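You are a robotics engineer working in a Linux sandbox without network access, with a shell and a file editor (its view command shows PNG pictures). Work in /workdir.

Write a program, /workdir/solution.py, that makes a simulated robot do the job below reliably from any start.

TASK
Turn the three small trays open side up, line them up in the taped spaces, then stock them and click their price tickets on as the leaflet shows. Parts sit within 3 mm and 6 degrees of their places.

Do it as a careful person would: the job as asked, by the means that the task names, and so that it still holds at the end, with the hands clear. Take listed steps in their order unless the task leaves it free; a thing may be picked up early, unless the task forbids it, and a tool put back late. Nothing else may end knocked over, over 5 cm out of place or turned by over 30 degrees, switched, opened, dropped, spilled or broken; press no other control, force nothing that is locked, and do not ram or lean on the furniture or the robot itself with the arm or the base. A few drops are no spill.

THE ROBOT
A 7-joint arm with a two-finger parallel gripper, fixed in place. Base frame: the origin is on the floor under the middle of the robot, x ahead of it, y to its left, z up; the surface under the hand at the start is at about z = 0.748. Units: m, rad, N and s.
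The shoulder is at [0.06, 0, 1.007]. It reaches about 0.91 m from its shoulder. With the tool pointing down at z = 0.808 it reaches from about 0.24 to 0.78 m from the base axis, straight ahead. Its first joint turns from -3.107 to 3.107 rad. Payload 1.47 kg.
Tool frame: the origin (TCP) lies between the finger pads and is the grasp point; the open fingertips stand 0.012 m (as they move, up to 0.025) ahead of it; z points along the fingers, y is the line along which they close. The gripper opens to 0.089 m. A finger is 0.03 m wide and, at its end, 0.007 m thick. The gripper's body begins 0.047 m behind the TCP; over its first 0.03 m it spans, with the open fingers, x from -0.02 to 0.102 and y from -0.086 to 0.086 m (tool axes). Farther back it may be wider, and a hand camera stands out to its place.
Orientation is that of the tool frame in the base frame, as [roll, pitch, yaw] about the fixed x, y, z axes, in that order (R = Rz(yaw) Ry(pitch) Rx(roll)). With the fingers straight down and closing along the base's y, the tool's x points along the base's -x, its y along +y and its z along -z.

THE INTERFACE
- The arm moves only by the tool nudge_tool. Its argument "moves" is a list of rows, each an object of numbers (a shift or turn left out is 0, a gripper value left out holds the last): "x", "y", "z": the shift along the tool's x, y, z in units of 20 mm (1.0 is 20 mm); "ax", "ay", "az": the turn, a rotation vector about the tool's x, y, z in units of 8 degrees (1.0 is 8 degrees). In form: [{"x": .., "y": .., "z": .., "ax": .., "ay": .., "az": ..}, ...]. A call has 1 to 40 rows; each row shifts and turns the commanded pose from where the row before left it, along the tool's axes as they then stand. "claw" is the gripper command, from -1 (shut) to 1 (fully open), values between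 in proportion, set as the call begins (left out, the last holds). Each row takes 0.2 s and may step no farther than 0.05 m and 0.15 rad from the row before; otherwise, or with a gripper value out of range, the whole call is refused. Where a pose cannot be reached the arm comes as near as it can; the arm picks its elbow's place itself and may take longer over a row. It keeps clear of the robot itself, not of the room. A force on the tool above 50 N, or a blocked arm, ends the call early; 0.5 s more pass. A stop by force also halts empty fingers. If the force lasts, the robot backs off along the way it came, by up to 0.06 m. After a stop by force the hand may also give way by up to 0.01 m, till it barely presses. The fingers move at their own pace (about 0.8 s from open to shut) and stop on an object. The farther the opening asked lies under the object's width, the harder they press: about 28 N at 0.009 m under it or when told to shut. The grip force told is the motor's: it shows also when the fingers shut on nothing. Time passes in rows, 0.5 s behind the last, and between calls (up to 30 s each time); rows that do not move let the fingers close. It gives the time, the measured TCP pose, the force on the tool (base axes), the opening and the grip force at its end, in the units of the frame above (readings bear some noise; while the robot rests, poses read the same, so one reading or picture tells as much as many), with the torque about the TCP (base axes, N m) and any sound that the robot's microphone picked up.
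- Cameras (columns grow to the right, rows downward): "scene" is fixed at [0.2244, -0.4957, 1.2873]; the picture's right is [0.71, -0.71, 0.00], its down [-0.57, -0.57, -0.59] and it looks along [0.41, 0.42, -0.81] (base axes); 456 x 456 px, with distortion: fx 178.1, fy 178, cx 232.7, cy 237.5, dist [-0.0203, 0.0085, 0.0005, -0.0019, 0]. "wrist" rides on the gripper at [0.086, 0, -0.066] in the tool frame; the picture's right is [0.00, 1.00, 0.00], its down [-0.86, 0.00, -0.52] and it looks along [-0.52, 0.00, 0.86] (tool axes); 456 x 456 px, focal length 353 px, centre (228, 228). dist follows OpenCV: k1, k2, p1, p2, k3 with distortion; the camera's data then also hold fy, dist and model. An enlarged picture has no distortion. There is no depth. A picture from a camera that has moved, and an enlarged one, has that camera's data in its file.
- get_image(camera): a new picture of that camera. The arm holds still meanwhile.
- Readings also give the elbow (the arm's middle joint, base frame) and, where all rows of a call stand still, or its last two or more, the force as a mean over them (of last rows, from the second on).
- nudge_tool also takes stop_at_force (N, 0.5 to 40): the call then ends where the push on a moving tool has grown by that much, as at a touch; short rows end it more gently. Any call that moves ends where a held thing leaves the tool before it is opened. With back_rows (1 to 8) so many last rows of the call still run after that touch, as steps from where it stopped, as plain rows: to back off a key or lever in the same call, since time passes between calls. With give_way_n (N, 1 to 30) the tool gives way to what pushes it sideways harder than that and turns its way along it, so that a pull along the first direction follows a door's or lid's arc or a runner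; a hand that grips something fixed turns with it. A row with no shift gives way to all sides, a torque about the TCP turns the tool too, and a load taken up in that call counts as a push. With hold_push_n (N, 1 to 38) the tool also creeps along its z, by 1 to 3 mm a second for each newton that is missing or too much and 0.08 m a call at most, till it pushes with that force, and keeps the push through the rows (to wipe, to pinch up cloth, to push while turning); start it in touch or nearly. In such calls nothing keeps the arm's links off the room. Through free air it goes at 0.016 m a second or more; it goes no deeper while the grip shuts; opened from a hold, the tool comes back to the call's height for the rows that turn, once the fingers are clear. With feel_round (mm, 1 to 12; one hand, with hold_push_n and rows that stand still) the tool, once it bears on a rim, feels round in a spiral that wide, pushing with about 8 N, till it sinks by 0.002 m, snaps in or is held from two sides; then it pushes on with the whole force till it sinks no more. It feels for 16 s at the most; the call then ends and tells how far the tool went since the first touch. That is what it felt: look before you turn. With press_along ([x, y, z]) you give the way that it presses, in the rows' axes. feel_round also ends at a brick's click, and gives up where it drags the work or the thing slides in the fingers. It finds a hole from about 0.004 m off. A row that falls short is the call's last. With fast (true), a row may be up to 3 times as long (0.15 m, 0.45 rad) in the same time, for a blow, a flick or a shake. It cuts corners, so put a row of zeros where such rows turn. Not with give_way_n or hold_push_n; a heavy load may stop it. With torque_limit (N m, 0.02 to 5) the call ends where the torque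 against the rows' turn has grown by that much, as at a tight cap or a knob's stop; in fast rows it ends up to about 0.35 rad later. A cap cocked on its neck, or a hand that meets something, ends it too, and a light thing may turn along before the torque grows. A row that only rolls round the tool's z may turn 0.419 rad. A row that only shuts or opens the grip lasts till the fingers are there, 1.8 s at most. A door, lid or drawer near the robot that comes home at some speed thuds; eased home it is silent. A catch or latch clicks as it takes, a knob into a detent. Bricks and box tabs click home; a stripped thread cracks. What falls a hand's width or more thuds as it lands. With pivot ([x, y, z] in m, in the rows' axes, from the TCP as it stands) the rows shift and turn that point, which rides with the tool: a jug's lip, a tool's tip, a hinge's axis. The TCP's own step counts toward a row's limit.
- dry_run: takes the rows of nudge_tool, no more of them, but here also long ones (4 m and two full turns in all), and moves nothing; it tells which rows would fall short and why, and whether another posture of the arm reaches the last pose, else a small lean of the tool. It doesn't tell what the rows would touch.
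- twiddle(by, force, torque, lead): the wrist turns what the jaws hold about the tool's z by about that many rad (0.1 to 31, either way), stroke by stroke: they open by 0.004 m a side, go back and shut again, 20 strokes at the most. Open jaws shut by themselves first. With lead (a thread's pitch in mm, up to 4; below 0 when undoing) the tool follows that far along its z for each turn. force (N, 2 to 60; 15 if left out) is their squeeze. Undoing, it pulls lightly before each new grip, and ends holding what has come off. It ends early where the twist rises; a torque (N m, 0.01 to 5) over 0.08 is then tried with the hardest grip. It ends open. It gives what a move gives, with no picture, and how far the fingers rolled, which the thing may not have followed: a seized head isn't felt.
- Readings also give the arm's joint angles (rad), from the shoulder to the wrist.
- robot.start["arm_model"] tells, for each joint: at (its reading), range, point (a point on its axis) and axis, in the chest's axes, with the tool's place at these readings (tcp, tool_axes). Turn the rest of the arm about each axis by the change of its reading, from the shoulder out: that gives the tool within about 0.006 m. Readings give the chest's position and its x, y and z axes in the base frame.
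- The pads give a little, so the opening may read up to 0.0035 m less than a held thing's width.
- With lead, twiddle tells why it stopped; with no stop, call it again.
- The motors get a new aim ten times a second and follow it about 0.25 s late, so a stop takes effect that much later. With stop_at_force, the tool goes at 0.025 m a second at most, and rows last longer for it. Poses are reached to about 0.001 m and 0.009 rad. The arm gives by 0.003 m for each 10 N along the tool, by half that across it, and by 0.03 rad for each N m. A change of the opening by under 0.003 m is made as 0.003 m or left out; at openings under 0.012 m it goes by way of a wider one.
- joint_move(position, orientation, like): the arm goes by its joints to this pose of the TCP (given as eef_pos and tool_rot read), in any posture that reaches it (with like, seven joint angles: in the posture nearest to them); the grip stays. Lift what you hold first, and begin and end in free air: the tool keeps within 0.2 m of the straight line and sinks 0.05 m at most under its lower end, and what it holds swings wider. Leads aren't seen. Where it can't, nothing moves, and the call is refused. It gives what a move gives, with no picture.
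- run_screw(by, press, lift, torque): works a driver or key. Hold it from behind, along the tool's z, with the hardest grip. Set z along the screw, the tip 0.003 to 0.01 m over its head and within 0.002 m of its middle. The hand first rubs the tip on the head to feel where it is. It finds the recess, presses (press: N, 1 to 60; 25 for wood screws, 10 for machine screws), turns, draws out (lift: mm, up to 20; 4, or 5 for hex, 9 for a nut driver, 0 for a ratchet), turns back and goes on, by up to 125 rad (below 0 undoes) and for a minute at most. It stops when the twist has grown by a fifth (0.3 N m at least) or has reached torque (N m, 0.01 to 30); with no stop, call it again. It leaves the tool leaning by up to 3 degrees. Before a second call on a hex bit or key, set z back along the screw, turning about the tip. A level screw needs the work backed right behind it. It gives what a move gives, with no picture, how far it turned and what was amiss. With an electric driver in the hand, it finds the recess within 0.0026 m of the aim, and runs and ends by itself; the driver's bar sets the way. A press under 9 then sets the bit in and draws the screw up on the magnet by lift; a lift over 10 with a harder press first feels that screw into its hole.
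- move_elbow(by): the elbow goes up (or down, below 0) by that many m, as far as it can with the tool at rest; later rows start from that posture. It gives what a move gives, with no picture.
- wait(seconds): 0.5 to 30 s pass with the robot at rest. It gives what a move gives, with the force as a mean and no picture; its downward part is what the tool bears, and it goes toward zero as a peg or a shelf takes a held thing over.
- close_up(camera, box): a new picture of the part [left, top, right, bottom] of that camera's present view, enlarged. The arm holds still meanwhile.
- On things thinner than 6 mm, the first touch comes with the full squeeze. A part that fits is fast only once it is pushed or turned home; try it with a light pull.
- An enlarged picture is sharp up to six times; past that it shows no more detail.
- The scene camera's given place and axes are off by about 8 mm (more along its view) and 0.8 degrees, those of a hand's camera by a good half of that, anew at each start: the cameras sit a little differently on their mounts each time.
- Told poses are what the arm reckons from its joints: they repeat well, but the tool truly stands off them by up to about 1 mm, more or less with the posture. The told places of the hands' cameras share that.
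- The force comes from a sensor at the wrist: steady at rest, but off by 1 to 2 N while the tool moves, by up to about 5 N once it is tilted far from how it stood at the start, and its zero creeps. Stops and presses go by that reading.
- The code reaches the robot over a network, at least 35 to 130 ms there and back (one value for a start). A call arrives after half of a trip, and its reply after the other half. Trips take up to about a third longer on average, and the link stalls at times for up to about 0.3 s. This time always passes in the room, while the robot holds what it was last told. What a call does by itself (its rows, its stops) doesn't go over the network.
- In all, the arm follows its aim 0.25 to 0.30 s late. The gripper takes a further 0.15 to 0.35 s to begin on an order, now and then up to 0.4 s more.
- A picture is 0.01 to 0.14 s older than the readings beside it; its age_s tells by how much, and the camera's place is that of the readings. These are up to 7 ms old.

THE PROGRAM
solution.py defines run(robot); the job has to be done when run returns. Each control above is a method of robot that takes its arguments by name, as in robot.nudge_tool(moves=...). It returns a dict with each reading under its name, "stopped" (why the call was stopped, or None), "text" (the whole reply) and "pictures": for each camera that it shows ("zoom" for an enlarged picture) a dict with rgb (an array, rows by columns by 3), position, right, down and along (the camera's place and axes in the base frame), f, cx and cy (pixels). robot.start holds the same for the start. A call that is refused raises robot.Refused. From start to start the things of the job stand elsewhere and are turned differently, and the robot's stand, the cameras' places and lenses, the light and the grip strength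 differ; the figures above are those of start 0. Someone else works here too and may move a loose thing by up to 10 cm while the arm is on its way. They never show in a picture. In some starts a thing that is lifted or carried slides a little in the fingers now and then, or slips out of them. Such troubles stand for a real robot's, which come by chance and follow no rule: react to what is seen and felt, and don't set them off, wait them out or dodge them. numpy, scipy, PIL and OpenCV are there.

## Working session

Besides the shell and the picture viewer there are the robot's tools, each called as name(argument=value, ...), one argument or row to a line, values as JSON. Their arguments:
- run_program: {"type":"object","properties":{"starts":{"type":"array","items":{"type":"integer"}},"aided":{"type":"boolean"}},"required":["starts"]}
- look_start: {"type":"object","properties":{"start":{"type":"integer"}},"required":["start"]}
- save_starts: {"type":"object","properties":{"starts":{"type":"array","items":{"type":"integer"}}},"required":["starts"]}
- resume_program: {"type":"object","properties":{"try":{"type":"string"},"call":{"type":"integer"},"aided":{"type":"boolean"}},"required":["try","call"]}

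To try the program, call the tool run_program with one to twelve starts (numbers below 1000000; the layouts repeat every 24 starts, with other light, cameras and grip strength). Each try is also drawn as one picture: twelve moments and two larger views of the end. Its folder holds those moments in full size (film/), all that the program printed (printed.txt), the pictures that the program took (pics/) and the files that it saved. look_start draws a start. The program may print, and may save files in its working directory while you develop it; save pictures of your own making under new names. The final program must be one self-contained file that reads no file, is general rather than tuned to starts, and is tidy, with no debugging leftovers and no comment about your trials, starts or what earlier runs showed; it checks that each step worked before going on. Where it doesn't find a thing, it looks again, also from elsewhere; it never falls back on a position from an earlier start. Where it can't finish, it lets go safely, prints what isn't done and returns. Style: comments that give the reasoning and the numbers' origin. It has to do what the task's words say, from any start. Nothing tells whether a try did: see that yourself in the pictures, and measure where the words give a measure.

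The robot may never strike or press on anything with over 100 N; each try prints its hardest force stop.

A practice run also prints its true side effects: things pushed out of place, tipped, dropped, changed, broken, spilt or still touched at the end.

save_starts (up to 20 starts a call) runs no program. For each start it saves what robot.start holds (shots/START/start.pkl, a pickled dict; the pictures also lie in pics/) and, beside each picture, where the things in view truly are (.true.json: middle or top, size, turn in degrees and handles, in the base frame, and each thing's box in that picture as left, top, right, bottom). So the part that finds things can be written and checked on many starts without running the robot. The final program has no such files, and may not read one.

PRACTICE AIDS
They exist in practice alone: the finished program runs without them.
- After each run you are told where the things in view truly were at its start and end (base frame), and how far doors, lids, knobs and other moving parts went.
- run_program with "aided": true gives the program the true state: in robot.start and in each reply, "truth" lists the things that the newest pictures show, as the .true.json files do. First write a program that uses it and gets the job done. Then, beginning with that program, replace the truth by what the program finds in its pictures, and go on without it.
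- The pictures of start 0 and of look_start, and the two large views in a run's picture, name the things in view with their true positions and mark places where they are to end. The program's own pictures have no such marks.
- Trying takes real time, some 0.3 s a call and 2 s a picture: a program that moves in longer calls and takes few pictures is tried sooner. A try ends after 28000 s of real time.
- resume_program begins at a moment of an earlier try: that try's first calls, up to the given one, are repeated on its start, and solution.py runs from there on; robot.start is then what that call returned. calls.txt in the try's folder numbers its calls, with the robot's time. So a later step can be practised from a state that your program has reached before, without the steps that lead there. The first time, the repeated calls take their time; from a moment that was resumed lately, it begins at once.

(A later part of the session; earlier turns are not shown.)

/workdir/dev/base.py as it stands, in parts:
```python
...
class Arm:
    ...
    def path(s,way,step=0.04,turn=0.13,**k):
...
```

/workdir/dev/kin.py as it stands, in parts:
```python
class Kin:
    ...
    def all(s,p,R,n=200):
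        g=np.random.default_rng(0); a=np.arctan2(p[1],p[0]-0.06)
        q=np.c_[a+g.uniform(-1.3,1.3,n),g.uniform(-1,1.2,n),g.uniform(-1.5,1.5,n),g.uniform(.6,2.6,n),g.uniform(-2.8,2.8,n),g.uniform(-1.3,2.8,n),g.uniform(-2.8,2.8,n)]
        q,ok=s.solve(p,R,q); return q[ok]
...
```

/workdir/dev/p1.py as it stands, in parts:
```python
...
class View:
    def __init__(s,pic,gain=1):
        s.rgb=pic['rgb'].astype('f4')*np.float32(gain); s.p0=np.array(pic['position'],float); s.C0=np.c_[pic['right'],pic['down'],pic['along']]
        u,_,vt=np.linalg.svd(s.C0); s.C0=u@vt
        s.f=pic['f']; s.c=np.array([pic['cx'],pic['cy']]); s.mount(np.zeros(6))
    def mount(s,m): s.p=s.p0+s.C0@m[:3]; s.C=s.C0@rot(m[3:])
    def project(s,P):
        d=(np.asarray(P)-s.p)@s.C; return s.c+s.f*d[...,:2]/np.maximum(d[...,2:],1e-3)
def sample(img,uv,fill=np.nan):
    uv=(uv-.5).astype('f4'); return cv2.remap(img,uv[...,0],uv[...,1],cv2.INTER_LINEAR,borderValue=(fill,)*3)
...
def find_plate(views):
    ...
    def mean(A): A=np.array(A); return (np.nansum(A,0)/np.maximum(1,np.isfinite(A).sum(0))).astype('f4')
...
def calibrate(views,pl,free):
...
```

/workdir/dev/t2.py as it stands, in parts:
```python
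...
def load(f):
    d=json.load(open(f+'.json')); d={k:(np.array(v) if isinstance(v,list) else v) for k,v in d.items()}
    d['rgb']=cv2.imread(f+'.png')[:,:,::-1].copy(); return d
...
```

```bash
cd /workdir; for s in $(seq 0 19); do cp $(ls runs/0{17,19,20}_start$s/log.pkl 2>/dev/null) data/t$s.pkl; done
cat > dev/p2.py <<'E'
import sys; sys.path.insert(0,'dev')
from p1 import *
np.set_printoptions(precision=2,suppress=True,linewidth=200); out={}; FP=[]
def fingerpts(V,log):
    # darkest-everywhere mask -> finger outline
    m=np.array([v.rgb.max(2) for v in V]); a=np.percentile(m,70,axis=0).astype('f4')
    v=V[1]; Rt=log[1]['R']; pt=log[1]['p']; res=[]
    for sg in (-1,1):
        # profile across the tip end (along z) at the camera-side edge, and across the pad face (along y)
        def prof(P0,d):
            s=np.arange(-.004,.004,.00005); P=(np.array(P0)[:,None]+s[None,:,None]*np.array(d))@Rt.T+pt
            p=sample(a,v.project(P)).mean(0); return s[np.argmax(gaussian_filter1d(p,6,order=1))]
        res+= [prof([[-0.012,sg*0.0443,z] for z in np.linspace(-0.015,0.005,9)],[0,-sg,0]), prof([[0.012,sg*y,0.012] for y in np.linspace(0.046,0.049,5)],[0,0,1])]
    return np.array(res)*1e3
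for s in range(20):
    log,st=pickle.load(open(f'data/t{s}.pkl','rb'))
    px=np.concatenate([p['rgb'].reshape(-1,3) for p in log[1:4]]).astype(float); w=(px.min(1)>140)&(px.max(1)<240)&(np.ptp(px,axis=1)<45); g=np.median(px[w],0); g=g[1]/g
    V=[View(p,g) for p in log]; b=find_plate(V[1:4]); use=eval(sys.argv[2])
    x,per,n=calibrate([V[i] for i in use],b[1:],eval(sys.argv[1])); out[s]=(x,g)
    for v in V: v.mount(x[:6])
    fp=fingerpts(V,log); FP.append(fp)
    print(s,x[:3]*1e3,x[3:6]/D,x[6:8]*1e3,round(x[8]/D,2),x[9:]*1e3,np.round(np.max(per),2),fp)
X=np.array([o[0] for o in out.values()]); print(X[:,9:].mean(0)*1e3,X[:,9:].std(0)*1e3,np.mean(FP,0),np.std(FP,0),'xy',((X[:,6:8]+[.025,.03])%.05-.025).std(0)*1e3,X[:,8].std()/D)
pickle.dump(out,open('data/cal.pkl','wb'))
E
python3 dev/p2.py "[0.02,0.01,0.01,0.01,0.01]" "range(1,9)" | tail -1;  python3 dev/p2.py "[1e-6,1e-6,1e-6,1e-6,1e-6]" "range(1,9)" | tail -1; python3 dev/p2.py "[0.02,1e-6,1e-6,1e-6,1e-6]" "range(1,9)"
```

```text
[ 755.78   86.1   113.96  238.17 1000.22] [0.49 0.11 0.24 0.29 1.32] [0.06 1.31 0.15 1.37] [1.77 1.24 1.85 0.84] xy [0.6  0.68] 0.055034632334766964
[ 755.   86.  114.  238. 1000.] [0. 0. 0. 0. 0.] [-0.35  2.23 -0.55  2.33] [2.16 0.95 2.33 0.81] xy [0.63 0.63] 0.05445693334468652
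0 [ 3.1  -1.61  1.16] [-0.3  -0.92 -0.41] [ 399.6  -105.98] -0.1 [ 756.03   86.    114.    238.   1000.  ] 0.28 [0.7  1.05 1.35 0.85]
1 [-0.54  2.95  4.53] [-0.57 -0.14  0.29] [399.59  -5.09] 0.05 [ 756.03   86.    114.    238.   1000.  ] 0.26 [1.35 2.4  0.55 0.3 ]
2 [-1.49  0.71 -3.27] [0.38 0.15 0.55] [400.13  -4.36] -0.03 [ 755.3   86.   114.   238.  1000. ] 0.5 [-0.35  0.7   2.5   2.15]
3 [4.27 7.83 4.69] [ 0.16 -0.27  0.16] [450.17 -53.81] 0.07 [ 755.93   86.    114.    238.   1000.  ] 0.33 [0.5 0.6 1.4 3. ]
4 [-1.64 -1.96  2.93] [0.53 0.01 0.11] [400.42  94.82] 0.06 [ 754.87   86.    114.    238.   1000.  ] 0.02 [-4.    3.45 -4.    1.7 ]
5 [-0.36  0.84  4.61] [ 0.23 -0.29  0.02] [ 399.01 -153.64] 0.13 [ 756.4   86.   114.   238.  1000. ] 0.93 [ 0.8  -0.6   1.45 -0.45]
6 [2.22 1.33 2.36] [-0.56  0.16 -0.5 ] [400.96  -4.39] -0.0 [ 756.12   86.    114.    238.   1000.  ] 0.19 [0.65 1.35 0.45 2.7 ]
7 [ -1.35   3.53 -10.4 ] [ 0.25  0.01 -0.16] [ 449.87 -104.65] -0.01 [ 756.15   86.    114.    238.   1000.  ] 0.31 [0.9  2.   1.   1.85]
8 [-0.73 -2.8  -1.06] [ 0.06 -0.3  -0.22] [400.24  94.91] 0.02 [ 756.37   86.    114.    238.   1000.  ] 0.17 [0.85 1.35 0.8  1.4 ]
9 [-2.06 -3.78  7.26] [-0.03  0.38  0.06] [ 399.77 -104.21] -0.02 [ 755.77   86.    114.    238.   1000.  ] 0.17 [-4.   -0.15 -4.    1.8 ]
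10 [-4.13 -2.07 -1.04] [-0.69  0.31 -0.58] [399.43 -54.53] 0.04 [ 756.11   86.    114.    238.   1000.  ] 0.29 [ 0.25 -0.25  1.75  1.3 ]
11 [ 2.89  0.56 -1.  ] [-0.04 -0.12 -0.03] [450.4   -5.68] -0.07 [ 755.48   86.    114.    238.   1000.  ] 0.23 [ 1.35  3.35 -0.2   1.65]
12 [-1.18  0.92 -2.81] [-0.06  0.12  0.37] [448.52  -3.85] 0.12 [ 756.88   86.    114.    238.   1000.  ] 0.28 [ 0.45 -0.5   1.2   1.6 ]
13 [ 4.36 -1.57 -8.06] [ 0.12  0.35 -0.04] [400.66  -5.45] 0.05 [ 755.93   86.    114.    238.   1000.  ] 0.2 [ 1.75  2.25 -0.05  0.3 ]
14 [1.41 0.08 8.61] [-0.39  0.54 -0.1 ] [ 400.32 -105.29] 0.0 [ 755.48   86.    114.    238.   1000.  ] 0.34 [-4.    0.75 -4.    2.6 ]
15 [-0.14 -0.04 -7.57] [ 0.23 -0.07 -0.3 ] [400.01 -54.07] 0.11 [ 756.3   86.   114.   238.  1000. ] 0.3 [ 1.3   2.15  0.5  -0.05]
16 [-1.89 -2.33 -2.13] [ 0.36  0.02 -0.59] [399.82 195.04] 0.05 [ 755.47   86.    114.    238.   1000.  ] 0.16 [0.55 2.25 1.35 2.2 ]
17 [-0.53 -1.73  0.73] [-0.4  -0.01 -0.44] [450.94 -55.1 ] 0.04 [ 755.14   86.    114.    238.   1000.  ] 0.32 [1.3  3.3  0.35 1.6 ]
18 [-0.77 -1.08  0.41] [ 0.19  0.11 -0.09] [499.42 -55.54] 0.04 [ 755.7   86.   114.   238.  1000. ] 0.32 [1.35 0.7  0.9  0.75]
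19 [-1.53  0.98 -9.44] [-0.14  0.25  0.23] [ 449.6  -105.27] 0.02 [ 755.61   86.    114.    238.   1000.  ] 0.19 [1.35 1.45 0.9  1.55]
[ 755.85   86.    114.    238.   1000.  ] [0.47 0.   0.   0.   0.  ] [0.15 1.38 0.21 1.44] [1.81 1.22 1.87 0.9 ] xy [0.6  0.66] 0.05596530724607714
```

```bash
cd /workdir; cat > dev/p3.py <<'E'
import sys; sys.path.insert(0,'dev')
from p1 import *
CAL=pickle.load(open('data/cal.pkl','rb'))
def load(s,t='t'):
    log,st=pickle.load(open(f'data/{t}{s}.pkl','rb')); x,g=CAL[s]; V=[View(p,g) for p in log]
    for v in V: v.mount(x[:6])
    return V,x
def scores(rgb):
    im=cv2.GaussianBlur(rgb,(0,0),0.8); R,G,B=im.transpose(2,0,1); n=im.max(2)+15
    return np.stack([(G-B-1.0*np.abs(R-G-0.08*G))/n,(G-np.maximum(R,B))/n,(B-np.maximum(R,G)*0.75-0.25*np.minimum(R,G)*0-0.25*G)/n],-1)
if __name__=='__main__':
    rows=[]
    for s,i in ((18,11),(18,12),(10,12),(17,12),(5,10),(7,11)):
        V,x=load(s); v=V[i]; S=scores(v.rgb)
        rows.append(np.vstack([np.clip(v.rgb,0,255),np.clip(S*600,0,255)]))
    cv2.imwrite('tmp/a.png',cv2.resize(np.hstack(rows).astype('u1')[...,::-1],None,fx=.7,fy=.7,interpolation=cv2.INTER_AREA))
E
python3 dev/p3.py
```

```text
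(no output)
```

View /workdir/tmp/a.png

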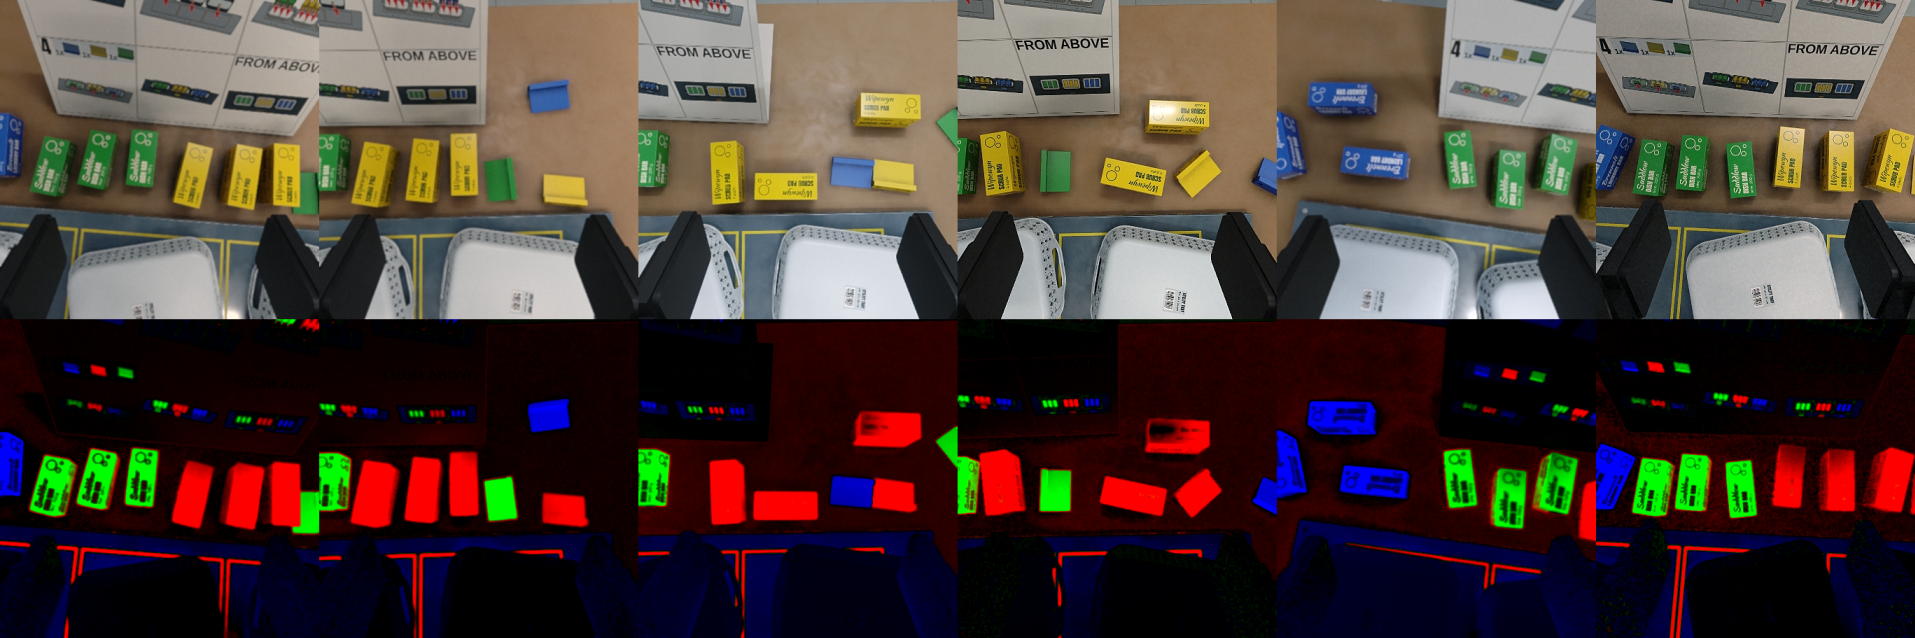

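```bash
cd /workdir; cat > src/a_head.py <<'E'
"""Sets up the tray display: turns three trays over into their taped spaces, stocks them with
cartons and clicks the price tickets on.

Every step looks with the hand camera, acts, and looks again; it is repeated until the picture
shows it done. Units are m, rad and N, in the robot's base frame unless a comment says otherwise.
"""
from dataclasses import dataclass, replace
from functools import cached_property
from itertools import product

import cv2
import numpy as np
from scipy.ndimage import gaussian_filter1d
from scipy.optimize import least_squares
from scipy.spatial.transform import Rotation

DEG = np.pi / 180
X, Y, Z = np.eye(3)

# The plate. Sizes were measured with the hand camera, the places of the parts on the leaflet's
# "from above" panel. The plate's frame lies on its top, in the middle of the middle space, with x
# away from the shopper (the robot) and y to the left.
PLATE_TOP = 0.7555                  # first guess only: the height is measured with the tape
PLATE_THICK = 0.0125
PLATE_HALF = (0.130, 0.440)
PLATE_MIDDLE = -0.014
TAPE_HALF = (0.086, 0.114)          # to the middle of the 5 mm tape
SPACE_PITCH = 0.238
STUD_X = -0.1245
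WALL_Y = 0.600                      # the bench's left end stands against a wall
SPACES = {"green": 1, "yellow": 0, "blue": -1}      # from left to right, as on the leaflet
CARTON_PITCH = 0.058

# The parts, measured with the hand camera.
CARTON = {"green": (0.090, 0.044, 0.034), "yellow": (0.096, 0.042, 0.048),
          "blue": (0.100, 0.040, 0.040)}
TRAY_RIM = (0.0821, 0.1124, 0.0378)                 # half width, half length, corner radius
TRAY_BASE = (0.0717, 0.1014, 0.0275)
TRAY_FILLET = 0.0117
TRAY_HEIGHT = 0.0603                # over the handles, on which a tray stands when upside down
HANDLE = 0.014                      # they rise so far above the rim
TRAY_FLOOR = 0.003
TICKET_LENGTH, TICKET_HEIGHT, CARD = 0.070, 0.050, 0.004
FOOT_WIDTH, FOOT_HEIGHT = 0.020, 0.008
# A lying ticket rests on the edge of its foot and the top of its card.
LYING = np.arctan2((FOOT_WIDTH - CARD) / 2, TICKET_HEIGHT - FOOT_HEIGHT)

# The hand camera in the tool frame, and how far it looks back from the tool's z.
CAMERA = np.array([0.086, 0.0, -0.066])
CAMERA_TILT = np.arctan2(0.517, 0.856)
OPEN = 0.0887


# ---------------------------------------------------------------------------------- geometry

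def turn(vector):
    return Rotation.from_rotvec(vector).as_matrix()


def pose(place=(0, 0, 0), axes=None):
    """A frame as a 4 x 4 matrix."""
    T = np.eye(4)
    T[:3, 3] = place
    if axes is not None:
        T[:3, :3] = axes
    return T


def flat(x, y, z, yaw=0.0):
    return pose((x, y, z), turn(Z * yaw))


def spun(vector):
    return pose(axes=turn(vector))


def shifted(T, by):
    return pose(by) @ T


def inverse(T):
    return pose(-T[:3, 3] @ T[:3, :3], T[:3, :3].T)


def apply(T, points):
    return np.asarray(points) @ T[:3, :3].T + T[:3, 3]


def yaw_of(T):
    return np.arctan2(T[1, 0], T[0, 0])


def wrap(angle, period=2 * np.pi):
    return (angle + period / 2) % period - period / 2


def twist(A, B):
    """The turn from A to B as a rotation vector in A's axes."""
    return Rotation.from_matrix(A[:3, :3].T @ B[:3, :3]).as_rotvec()


def between(A, B, part):
    return pose(A[:3, 3] + part * (B - A)[:3, 3], A[:3, :3] @ turn(part * twist(A, B)))


def unit(v):
    return v / (np.linalg.norm(v, axis=-1, keepdims=True) + 1e-12)


SIGNS = np.array(list(product((-1, 1), repeat=3)))


@dataclass
class Box:
    frame: np.ndarray
    half: np.ndarray

    @staticmethod
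    def span(low, high):
        low, high = np.array(low, float), np.array(high, float)
        return Box(pose((low + high) / 2), np.abs(high - low) / 2)

    def moved(self, T):
        return Box(T @ self.frame, self.half)

    def corners(self):
        return apply(self.frame, SIGNS * self.half)

    def distance(self, points):
        """Signed: below zero inside."""
        d = np.abs(apply(inverse(self.frame), points)) - self.half
        return np.linalg.norm(np.maximum(d, 0), axis=-1) + np.minimum(d.max(-1), 0)

    def skin(self, step):
        """Points all over the surface."""
        lines = [np.linspace(-h, h, int(np.ceil(2 * h / step)) + 1) for h in self.half]
        grid = np.stack(np.meshgrid(*lines), -1).reshape(-1, 3)
        return apply(self.frame, grid[np.isclose(np.abs(grid), self.half).any(1)])

    def hides(self, eye, points):
        """Whether the box stands between the eye and each point."""
        back = inverse(self.frame)
        start = apply(back, eye)
        way = apply(back, points) - start
        ends = (np.array([-1, 1])[:, None, None] * self.half - start) / (way + 1e-12)
        enter, leave = ends.min(0).max(-1), ends.max(0).min(-1)
        return (enter < leave) & (enter < 1) & (leave > 0)


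def fingertip(gap):
    """How far the fingertips stand ahead of the TCP: they swing on links of 55 mm."""
    return np.sqrt(0.055 ** 2 - (gap / 2 - 0.0089) ** 2) - 0.030


def finger_boxes(gap):
    """Both fingers in the tool frame: thin tip, pad with its backing, link and knuckle."""
    y, z = gap / 2, fingertip(gap)
    knuckle = 0.057 + 0.33 * gap
    parts = [(0.015, y, y + 0.007, z, z - 0.0085), (0.015, y, y + 0.0125, z - 0.0085, z - 0.036),
             (0.011, y + 0.004, y + 0.023, z - 0.030, z - 0.048),
             (0.015, y + 0.004, y + 0.034, z - 0.048, z - 0.062),
             (0.015, 0.020, knuckle, z - 0.062, -0.095)]
    return [Box.span((-x, side * y0, z0), (x, side * y1, z1))
            for side in (-1, 1) for x, y0, y1, z0, z1 in parts]


# The rest of the hand: the gripper's nose and body, the plug on its back, the camera and its stalk.
HAND_BOXES = [Box.span((-0.020, -0.035, -0.047), (0.020, 0.035, -0.077)),
              Box.span((-0.038, -0.052, -0.077), (0.038, 0.052, -0.150)),
              Box.span((-0.062, -0.022, -0.080), (-0.038, 0.022, -0.135)),
              Box.span((-0.043, -0.043, -0.150), (0.043, 0.043, -0.270)),
              Box.span((0.070, -0.016, -0.054), (0.104, 0.016, -0.095)),
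              Box.span((0.038, -0.008, -0.080), (0.090, 0.008, -0.140))]


E
cat > src/b_vision.py <<'E'
# ------------------------------------------------------------------------------------ seeing

def sample(image, uv):
    """The image's values at pixel places (a pixel's middle is at +0.5); NaN outside."""
    uv = (uv - 0.5).astype(np.float32)
    return cv2.remap(image, uv[..., 0], uv[..., 1], cv2.INTER_LINEAR, borderValue=(np.nan,) * 3)


def ramp(value, low, high):
    return np.clip((value - low) / (high - low), 0, 1)


class View:
    """A picture of the hand camera. `mount` (shift and turn in the camera's axes) corrects the
    camera's told place, `gain` its colour cast; `screens` are boxes that hide what is behind."""

    def __init__(self, picture, screens=(), gain=1.0, mount=np.zeros(6)):
        self.rgb = (picture["rgb"] * np.asarray(gain)).astype(np.float32)
        axes = np.column_stack([picture[k] for k in ("right", "down", "along")])
        self.told = pose(picture["position"], Rotation.from_matrix(axes).as_matrix())
        self.focal, self.centre = picture["f"], np.array([picture["cx"], picture["cy"]])
        self.screens = list(screens)
        self.remount(mount)

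    def remount(self, mount):
        self.frame = self.told @ pose(mount[:3], turn(mount[3:]))
        self.eye = self.frame[:3, 3]

    def project(self, points):
        d = (points - self.eye) @ self.frame[:3, :3]
        return self.centre + self.focal * d[..., :2] / np.maximum(d[..., 2:], 0.005)

    def on_level(self, uv, z):
        way = self.frame[:3, :3] @ np.r_[(uv - self.centre) / self.focal, 1]
        return self.eye + way * (z - self.eye[2]) / way[2]

    def pixel(self, point):
        """A pixel's size at that point."""
        return (point - self.eye) @ self.frame[:3, 2] / self.focal

    def draw(self, parts, mask=None, origin=0):
        """The outline of convex parts (each an array of points), filled."""
        mask = np.zeros(self.rgb.shape[:2], np.uint8) if mask is None else mask
        for points in parts:
            uv = np.clip(self.project(points) - 0.5 - origin, -2000, 2000)
            cv2.fillConvexPoly(mask, cv2.convexHull(np.int32(np.round(uv * 8))), 1, shift=3)
        return mask

    @cached_property
    def clear(self):
        """1 where no screen hides the view; 4 px are added for the blur."""
        hidden = self.draw([box.corners() for box in self.screens])
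        return 1 - cv2.dilate(hidden, np.ones((9, 9), np.uint8)).astype(np.float32)

    @cached_property
    def masks(self):
        """How surely each pixel belongs to a kind of surface, from 0 to 1. The measures are
        ratios, so shade doesn't matter. The bench reads up to 0.14 as yellow and the plate up
        to 0.17 as blue; the parts read 0.5 or more, and about 0.3 under a lamp's sheen."""
        soft = cv2.GaussianBlur(self.rgb, (0, 0), 0.8)
        (r, g, b), bright = soft.transpose(2, 0, 1), soft.max(2) + 15
        green = ramp((g - np.maximum(r, b)) / bright, 0.06, 0.22)
        yellow = ramp((g - b - np.abs(r - 1.08 * g)) / bright, 0.18, 0.34) * (1 - green)
        blue = ramp((b - g) / bright, 0.19, 0.31) * (b > r)
        pale = ramp(soft.min(2) / bright, 0.72, 0.82)
        return {"green": green, "yellow": yellow, "blue": blue, "pale": pale,
                "bench": ramp((r - b) / bright, 0.04, 0.20)}

    def across(self, image, points, along, outward, reach):
        """Profiles of an image across edges, in steps of a quarter pixel, `reach` pixels to both
        sides. Gives the profiles, their pixel places and the edges' normals in the picture."""
        uv = self.project(points)
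        normal = unit(self.project(points + 1e-3 * along) - uv)[:, ::-1] * (1, -1)
        side = ((self.project(points + 1e-3 * outward) - uv) * normal).sum(1)
        normal *= np.where(side < 0, -1, 1)[:, None]
        steps = np.arange(-round(4 * reach), round(4 * reach) + 1) / 4
        places = uv[:, None] + steps[:, None] * normal[:, None]
        values = sample(image, places)
        values[~(sample(self.clear, places) > 0.5)] = np.nan
        return values, places, normal


def slope(values, blur=4):
    """The change for each pixel along profiles."""
    return 4 * gaussian_filter1d(values, blur, axis=1, order=1, mode="nearest", truncate=2.5)


@dataclass
class Thing:
    """A carton, ticket or tray. Its frame lies on the surface that it rests on. x is the long
    way of a carton; a standing ticket's faces look along x, a lying one's card points along x."""
    kind: str
    colour: str
    state: str
    frame: np.ndarray
    quality: float = 0.0

    @property
    def place(self):
        return self.frame[:3, 3]

    def body(self):
        """The frame of the ticket's foot, with z up the card."""
        if self.state == "up":
            return self.frame
        rest = FOOT_WIDTH / 2 * np.cos(LYING) + FOOT_HEIGHT * np.sin(LYING)
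        return self.frame @ pose((-TICKET_HEIGHT / 2, 0, rest), turn(Y * (np.pi / 2 + LYING)))

    def size(self):
        """A carton's extent along its frame's axes."""
        order = {"up": [0, 1, 2], "side": [0, 2, 1], "end": [2, 1, 0]}[self.state]
        return np.array(CARTON[self.colour])[order]

    def boxes(self):
        if self.kind == "ticket":
            half = TICKET_LENGTH / 2
            foot = Box.span((-FOOT_WIDTH / 2, -half, 0), (FOOT_WIDTH / 2, half, FOOT_HEIGHT))
            card = Box.span((-CARD / 2, -half, FOOT_HEIGHT), (CARD / 2, half, TICKET_HEIGHT))
            return [foot.moved(self.body()), card.moved(self.body())]
        size = self.size() if self.kind == "carton" else np.r_[2 * np.array(TRAY_RIM[:2]), TRAY_HEIGHT]
        return [Box(self.frame @ pose(Z * size[2] / 2), size / 2)]

    def parts(self):
        """Convex parts, each as points."""
        if self.kind != "tray":
            return [box.corners() for box in self.boxes()]
        rings = [(*TRAY_RIM, TRAY_HEIGHT - HANDLE - down) for down in (0.001, 0.003)]
        for angle in np.linspace(0, np.pi / 2, 4):
            rings.append((*(np.array(TRAY_BASE) - TRAY_FILLET * (1 - np.cos(angle))),
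                          TRAY_FILLET * (1 - np.sin(angle))))
        angles = np.repeat(np.arange(4), 8) * np.pi / 2 + np.tile(np.linspace(0, np.pi / 2, 8), 4)
        corner = np.repeat([(1, 1), (-1, 1), (-1, -1), (1, -1)], 8, axis=0)
        points = np.vstack([np.c_[corner * (a - r, b - r) + r * np.c_[np.cos(angles), np.sin(angles)],
                                  np.full(32, z)] for a, b, r, z in rings])
        if self.state == "down":
            points[:, 2] = TRAY_HEIGHT - points[:, 2]
        return [apply(self.frame, points)]

    def outline(self, view):
        """Points on the outline as that view sees it, with their edges' and outward directions."""
        parts, found = self.parts(), []
        for points in parts:
            uv = view.project(points)
            ring = cv2.convexHull(uv.astype(np.float32), returnPoints=False).ravel()
            for i, j in zip(ring, np.roll(ring, -1)):
                count = int(np.linalg.norm(uv[j] - uv[i]) / 3 + 0.6)
                for t in (np.arange(count) + 0.5) / max(count, 1):
                    at = points[i] + t * (points[j] - points[i])
                    found.append((at, unit(points[j] - points[i]), unit(at - points.mean(0))))
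        at, along, outward = np.array(found).reshape(-1, 3, 3).transpose(1, 0, 2)
        if len(parts) > 1:      # drop what lies against the other part
            ray = unit(at - view.eye)
            normal = np.cross(ray, along)
            beside = at + 0.0003 * unit(normal) * np.sign((normal * outward).sum(1))[:, None]
            keep = ~np.any([box.hides(view.eye, beside + 0.5 * (beside - view.eye))
                            for box in self.boxes()], axis=0)
            at, along, outward = at[keep], along[keep], outward[keep]
        return at, along, outward


def edges_of(thing, view, reach):
    """Looks for the thing's outline within `reach` of where it is expected. From afar the edge of
    its colour counts; from near, the steepest step in the picture, which blur doesn't shift."""
    at, along, outward = thing.outline(view)
    span = max(reach / view.pixel(thing.place), 1.5)
    if thing.kind == "tray":
        values, places, normal = view.across(view.rgb.min(2), at, along, outward, span + 3)
        strength = -slope(values) / 6
    elif reach > 0.002:
        values, places, normal = view.across(view.masks[thing.colour], at, along, outward, span + 3)
        strength = -slope(values) / 0.07
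        strength[:, :-8] *= 1 - values[:, 8:]
    else:
        values, places, normal = view.across(view.rgb, at, along, outward, span + 3)
        strength = np.linalg.norm(slope(values), axis=2) / 5
    strength, places = strength[:, 12:-12], places[:, 12:-12]
    visible = np.isfinite(strength).all(1)
    strength = np.nan_to_num(strength)
    best = (strength * (1 - 0.3 * np.linspace(-1, 1, strength.shape[1]) ** 2)).argmax(1)
    rows = np.arange(len(at))
    peak = np.clip(best, 1, strength.shape[1] - 2)
    found = visible & (strength[rows, best] > 1) & (peak == best)
    return at[found], places[rows, best][found], normal[found], visible.sum(), len(at)


def refine(thing, views, reaches=(0.008, 0.005, 0.003, 0.0015, 0.001), free=(0, 1, 5)):
    """Fits a thing's frame to its outline. `free` picks from shifts (0-2) and turns (3-5) in its
    own axes. Its quality becomes the share of the visible outline that lies on an edge."""
    for reach in reaches:
        seen = [(view, *edges_of(thing, view, reach)) for view in views]
        if sum(len(s[1]) for s in seen) < 12:
            return replace(thing, quality=0.0)
        back = inverse(thing.frame)

        def moved(x):
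            step = np.zeros(6)
            step[list(free)] = x
            return thing.frame @ pose(step[:3], turn(step[3:] / 0.04))

        def misses(x):      # in pixels; a weak pull holds what the edges leave free
            T = moved(x) @ back
            return np.concatenate([((view.project(apply(T, at)) - uv) * normal).sum(1)
                                   for view, at, uv, normal, _, _ in seen] + [x / 0.01])

        scale = max(0.4, reach / views[0].pixel(thing.place) / 4)
        fit = least_squares(misses, np.zeros(len(free)), loss="cauchy", f_scale=scale, x_scale=1e-3)
        thing = replace(thing, frame=moved(fit.x))
    close = max(1.0, 0.0007 / views[0].pixel(thing.place))
    visible = max(sum(s[4] for s in seen), 0.5 * max(s[5] for s in seen))
    return replace(thing, quality=float((np.abs(fit.fun[:-len(free)]) < close).sum() / visible))


def match(thing, view, evidence, clear, reach):
    """Tries the thing at every yaw, within `reach` of its place. The score is the evidence inside
    its outline less that in a 5 mm band around it. Gives the best (score, thing) of each half turn."""
    shrink = max(1, int(0.0016 / view.pixel(thing.place)))
    band = max(2, round(0.005 / view.pixel(thing.place) / shrink))
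    middle = view.project(thing.place + 0.01 * Z)
    radius = 0.16 if thing.kind == "tray" else 0.075
    half, slack = (int(r / view.pixel(thing.place + 0.05 * Z) / shrink) + 1 for r in (radius, reach))
    origin = np.round(middle - (half + slack) * shrink)
    size = 2 * (half + slack)

    def window(image):
        cut = cv2.warpAffine(image, np.c_[np.eye(2), -origin], (size * shrink,) * 2)
        return cv2.resize(cut, (size, size), interpolation=cv2.INTER_AREA)

    seen, have = window(clear), window(evidence * clear)
    best = {}
    for degrees in range(0, 360 if thing.state == "lying" else 180, 6):
        trial = replace(thing, frame=flat(*thing.place, degrees * DEG))
        inside = view.draw(trial.parts(), np.zeros((2 * half * shrink,) * 2, np.uint8),
                           origin + slack * shrink)[shrink // 2::shrink, shrink // 2::shrink]
        around = cv2.dilate(inside, cv2.getStructuringElement(cv2.MORPH_ELLIPSE, (2 * band + 1,) * 2))
        means = []
        for part in (inside, around - inside):
            kernel = part.astype(np.float32) / max(part.sum(), 1)
            share = cv2.matchTemplate(seen, kernel, cv2.TM_CCORR)
            means.append((cv2.matchTemplate(have, kernel, cv2.TM_CCORR), share))
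        # What is out of sight counts a little against: 0.6 inside and 0.2 in the band.
        score = means[0][0] + 0.6 * (1 - means[0][1]) - means[1][0] - 0.2 * (1 - means[1][1])
        _, top, _, at = cv2.minMaxLoc(score)
        uv = middle + (np.array(at) - slack) * shrink
        place = view.on_level(uv, thing.place[2] + 0.01) - 0.01 * Z
        best[degrees] = (top, replace(thing, frame=flat(*place, degrees * DEG)))
    first = max(best, key=lambda d: best[d][0])
    return [best[d] for d in (first, (first + 180) % 360) if d in best]


E
cat > dev/lib.py <<'E'
import glob,pickle
for f in sorted(glob.glob('/workdir/src/*.py')): exec(compile(open(f).read(),f,'exec'))
np.set_printoptions(precision=2,suppress=True,linewidth=200)
CAL=pickle.load(open('/workdir/data/cal.pkl','rb'))
def loadv(s,t='t'):
    log,st=pickle.load(open(f'/workdir/data/{t}{s}.pkl','rb')); x,g=CAL[s]; V=[]
    for p in log:
        v=View(p,(),g,x[:6]); T=pose(p['p'],p['R']); v.screens=[b.moved(T) for b in finger_boxes(OPEN)]; V.append(v)
    return V,x
def overlay(v,things,k=2):
    im=cv2.resize(np.clip(v.rgb*(0.5+0.5*v.clear[...,None]),0,255).astype('u1'),None,fx=k,fy=k,interpolation=cv2.INTER_CUBIC)
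    for t in things:
        for u in v.project(t.outline(v)[0])*k: cv2.circle(im,(int(u[0]),int(u[1])),1,(255,0,0),-1)
        u=v.project(t.place)*k; cv2.putText(im,f'{t.kind[0]}{t.state[0]}{t.quality:.2f}',(int(u[0])-25,int(u[1])),0,.5,(255,0,255),2)
        if t.state=='lying': cv2.line(im,tuple(map(int,u)),tuple(map(int,v.project(t.place+0.03*t.frame[:3,0])*k)),(0,0,0),2)
    return im
def show(ims,cols,f='/workdir/tmp/a.png'):
    ims=list(ims)
    while len(ims)%cols: ims.append(ims[0]*0)
    cv2.imwrite(f,np.vstack([np.hstack(ims[i:i+cols]) for i in range(0,len(ims),cols)])[...,::-1])
E
cat > dev/p4.py <<'E'
exec(open('dev/lib.py').read())
import sys,time
def things_in(view,level):
    out=[]
    for colour in SPACES:
        px=view.pixel(view.on_level(view.centre,level))
        k=lambda d: cv2.getStructuringElement(cv2.MORPH_ELLIPSE,(int(d/px)//2*2+1,)*2)
        ev=view.masks[colour]
        m=(ev>0.5).astype('u1'); filled=m.copy()
        cs,h=cv2.findContours(m,cv2.RETR_CCOMP,cv2.CHAIN_APPROX_SIMPLE)
        for c,hh in zip(cs,h[0] if h is not None else []):
            if hh[3]>=0 and cv2.contourArea(c)*px*px<0.0025: cv2.drawContours(filled,[c],0,1,-1)
        filled=filled&((view.masks['bench']<0.9)|(m>0)).astype('u1')
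        ev=np.maximum(ev,filled-m)
        left=cv2.morphologyEx(filled*(view.clear>0),cv2.MORPH_OPEN,k(0.012)); clear=view.clear.copy()
        for it in range(8):
            n,l,st,c=cv2.connectedComponentsWithStats(left)
            if n<2: break
            i=1+st[1:,4].argmax()
            if st[i,4]*px*px<0.0009: break
            p=view.on_level(c[i]+.5,level+0.02); p[2]=level; reach=max(0.02,max(st[i,2:4])*px/2-0.02)
            tr=[]
            for kind,state in (('carton','up'),('ticket','lying'),('ticket','up')):
                tr+=match(Thing(kind,colour,state,pose(p)),view,ev*cv2.dilate((l==i).astype('u1'),k(0.02)),clear,reach)
            top=max(t[0] for t in tr); c=[(sc,refine(t,[view])) for sc,t in tr if sc>top-0.15]
            sc,t=max(c,key=lambda a:a[0]+a[1].quality)
            if sc>0.45: out.append(t)
            d=view.draw(t.parts()); gone=cv2.dilate(d,k(0.008))
            if sc<=0.45 or not (gone&(l==i)).any(): gone=(l==i).astype('u1')
            left=cv2.morphologyEx(left*(1-gone),cv2.MORPH_OPEN,k(0.012)); ev=ev*(1-d)
    return out
if __name__=='__main__':
    ims=[]
    for s,i in eval(sys.argv[1]):
        V,x=loadv(s); t0=time.time(); T=things_in(V[i],0.743); print(s,i,len(T),time.time()-t0); ims.append(overlay(V[i],T)[150:700])
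    show(ims,2)
E
python3 dev/p4.py "[(18,11),(18,12),(10,12),(17,12),(8,10),(8,13)]"
```

```text
Traceback (most recent call last):
  File "/workdir/dev/p4.py", line 35, in <module>
    V,x=loadv(s); t0=time.time(); T=things_in(V[i],0.743); print(s,i,len(T),time.time()-t0); ims.append(overlay(V[i],T)[150:700])
                                    ~~~~~~~~~^^^^^^^^^^^^
  File "/workdir/dev/p4.py", line 24, in things_in
    tr+=match(Thing(kind,colour,state,pose(p)),view,ev*cv2.dilate((l==i).astype('u1'),k(0.02)),clear,reach)
        ~~~~~^^^^^^^^^^^^^^^^^^^^^^^^^^^^^^^^^^^^^^^^^^^^^^^^^^^^^^^^^^^^^^^^^^^^^^^^^^^^^^^^^^^^^^^^^^^^^^
  File "/workdir/src/b_vision.py", line 238, in match
    share = cv2.matchTemplate(seen, kernel, cv2.TM_CCORR)
cv2.error: OpenCV(4.12.0) /io/opencv/modules/imgproc/src/templmatch.cpp:1168: error: (-215:Assertion failed) (depth == CV_8U || depth == CV_32F) && type == _templ.type() && _img.dims() <= 2 in function 'matchTemplate'
```

View /workdir/tmp/a.png

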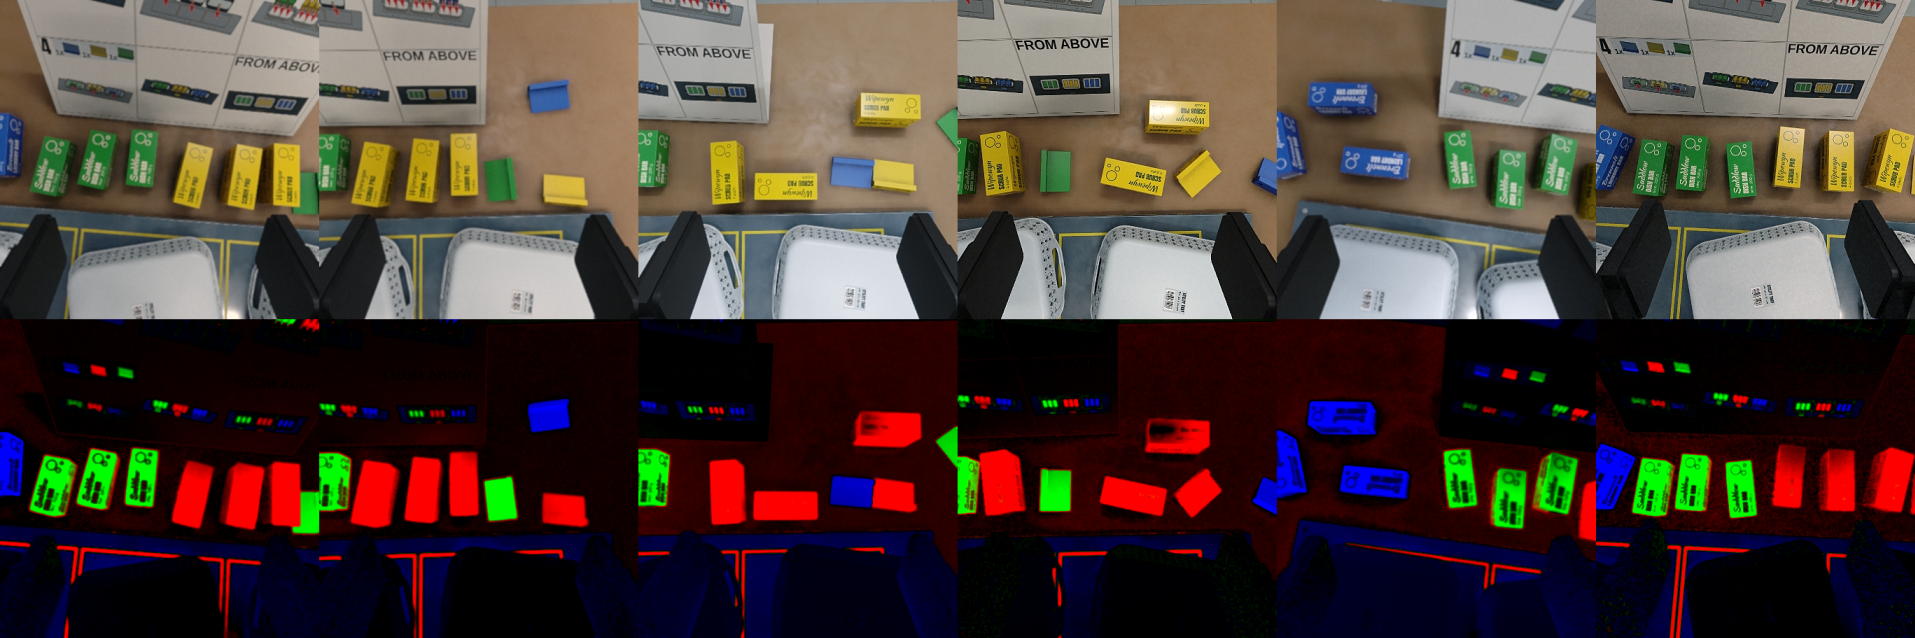

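```bash
cd /workdir; sed -i 's/kernel = part.astype(np.float32) \/ max(part.sum(), 1)/kernel = np.float32(part \/ max(part.sum(), 1))/' src/b_vision.py; python3 dev/p4.py "[(18,11),(18,12),(10,12),(17,12),(8,10),(8,13)]" || rm tmp/a.png
```

```text
18 11 8 6.2218286991119385
18 12 7 5.049765110015869
10 12 7 5.044240236282349
17 12 7 5.022658824920654
8 10 6 4.766277074813843
8 13 4 2.617187261581421
```

View /workdir/tmp/a.png

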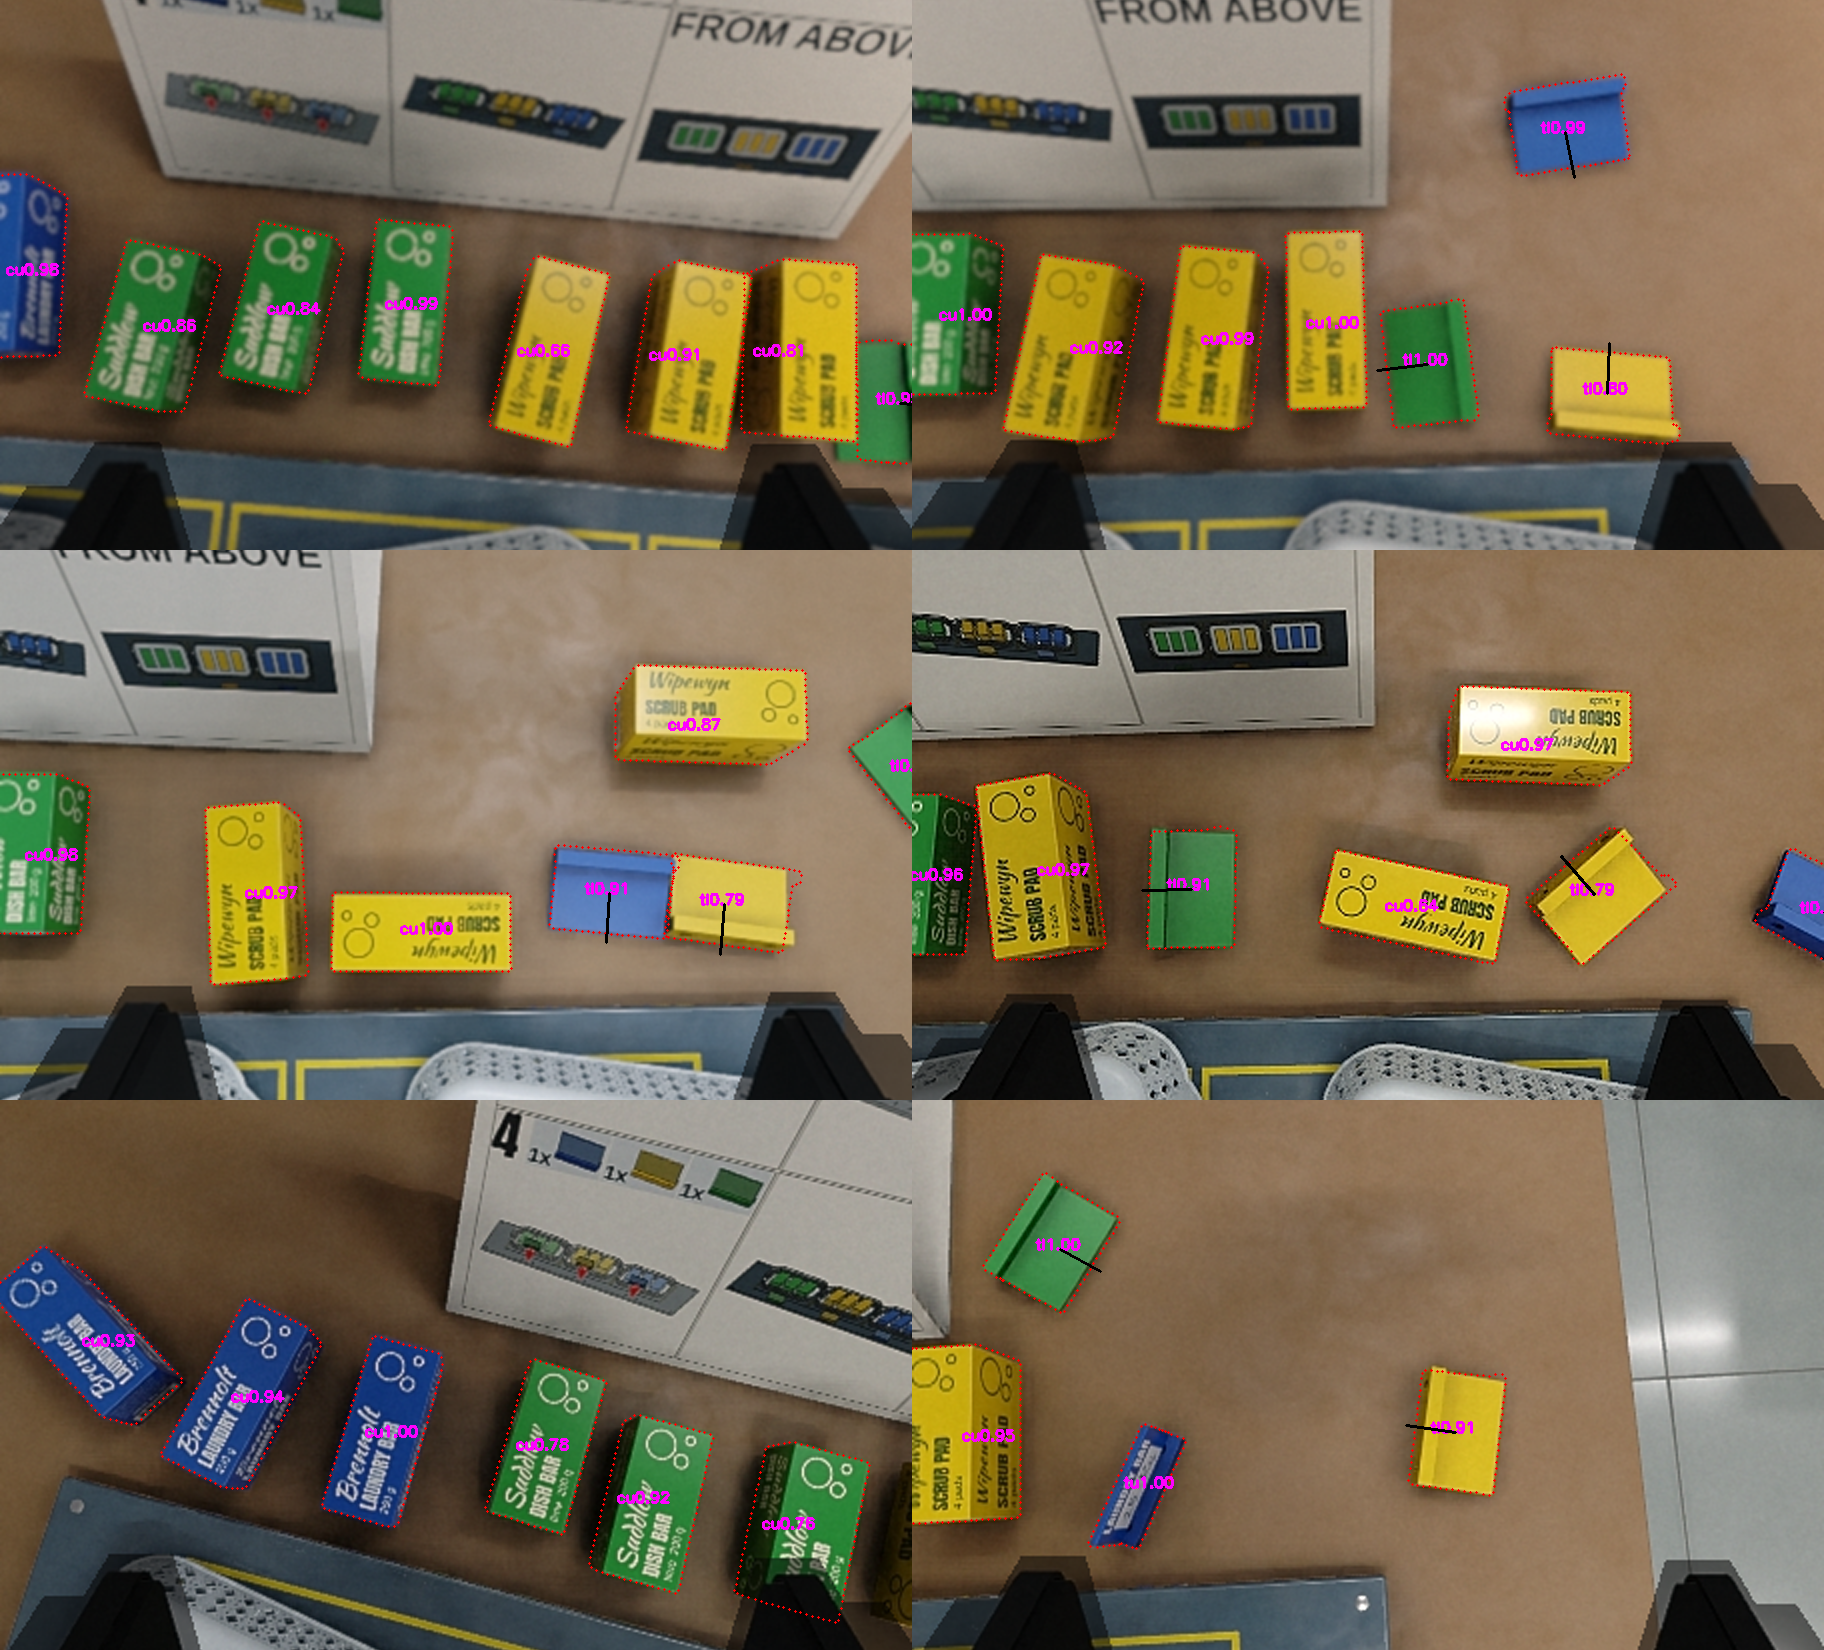

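```bash
cd /workdir; cat > dev/p5.py <<'E'
exec(open('dev/p4.py').read().split("if __name__")[0])
res={}
for s in (0,1,3,6,7,11,12,17):
    V,x=loadv(s); lvl=x[9]-0.0125; found=[]
    for v in V[9:14]:
        for t in things_in(v,lvl):
            if t.kind=='carton' and t.quality>.7 and not any(np.linalg.norm(t.place-o.place)<0.03 for o in found): found.append(t)
    for t in found:
        t=refine(t,V[1:]); c0=CARTON[t.colour]; p=np.zeros(7)
        def mk(p): CARTON[t.colour]=np.array(c0)+p[3:6]; return replace(t,frame=t.frame@flat(p[0],p[1],p[6],p[2]/0.04))
        for it in range(3):
            tt=mk(p); S=[(v,*edges_of(tt,v,0.0015)) for v in V[1:]]; sz=tt.size(); L=[apply(inverse(tt.frame),s_[1])/sz for s_ in S]
            def f(p):
                tt=mk(p); return np.concatenate([((s_[0].project(apply(tt.frame,l*tt.size()))-s_[2])*s_[3]).sum(1) for s_,l in zip(S,L)])
            r=least_squares(f,p,loss='cauchy',f_scale=.4,x_scale=1e-3); p=r.x
        res.setdefault(t.colour,[]).append(np.r_[np.array(c0)[:2]+p[3:5],lvl+p[6]-x[9],lvl+p[6]+c0[2]+p[5]-x[9],lvl+p[6]+c0[2]+p[5]]*1e3); CARTON[t.colour]=c0
for c in res: print(c,len(res[c]),np.median(res[c],0),np.std(res[c],0))
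E
time python3 dev/p5.py
```

```text
blue 24 [ 99.61  39.74 -15.2   29.63 785.66] [0.41 0.43 2.46 0.95 0.96]
green 24 [ 89.39  41.6  -15.12  23.57 779.62] [0.4  0.47 1.17 0.9  1.27]
yellow 24 [ 94.6   39.84 -15.8   38.36 794.59] [0.28 0.23 0.76 0.61 0.73]
real	3m21.328s
user	3m20.322s
sys	0m0.387s
```

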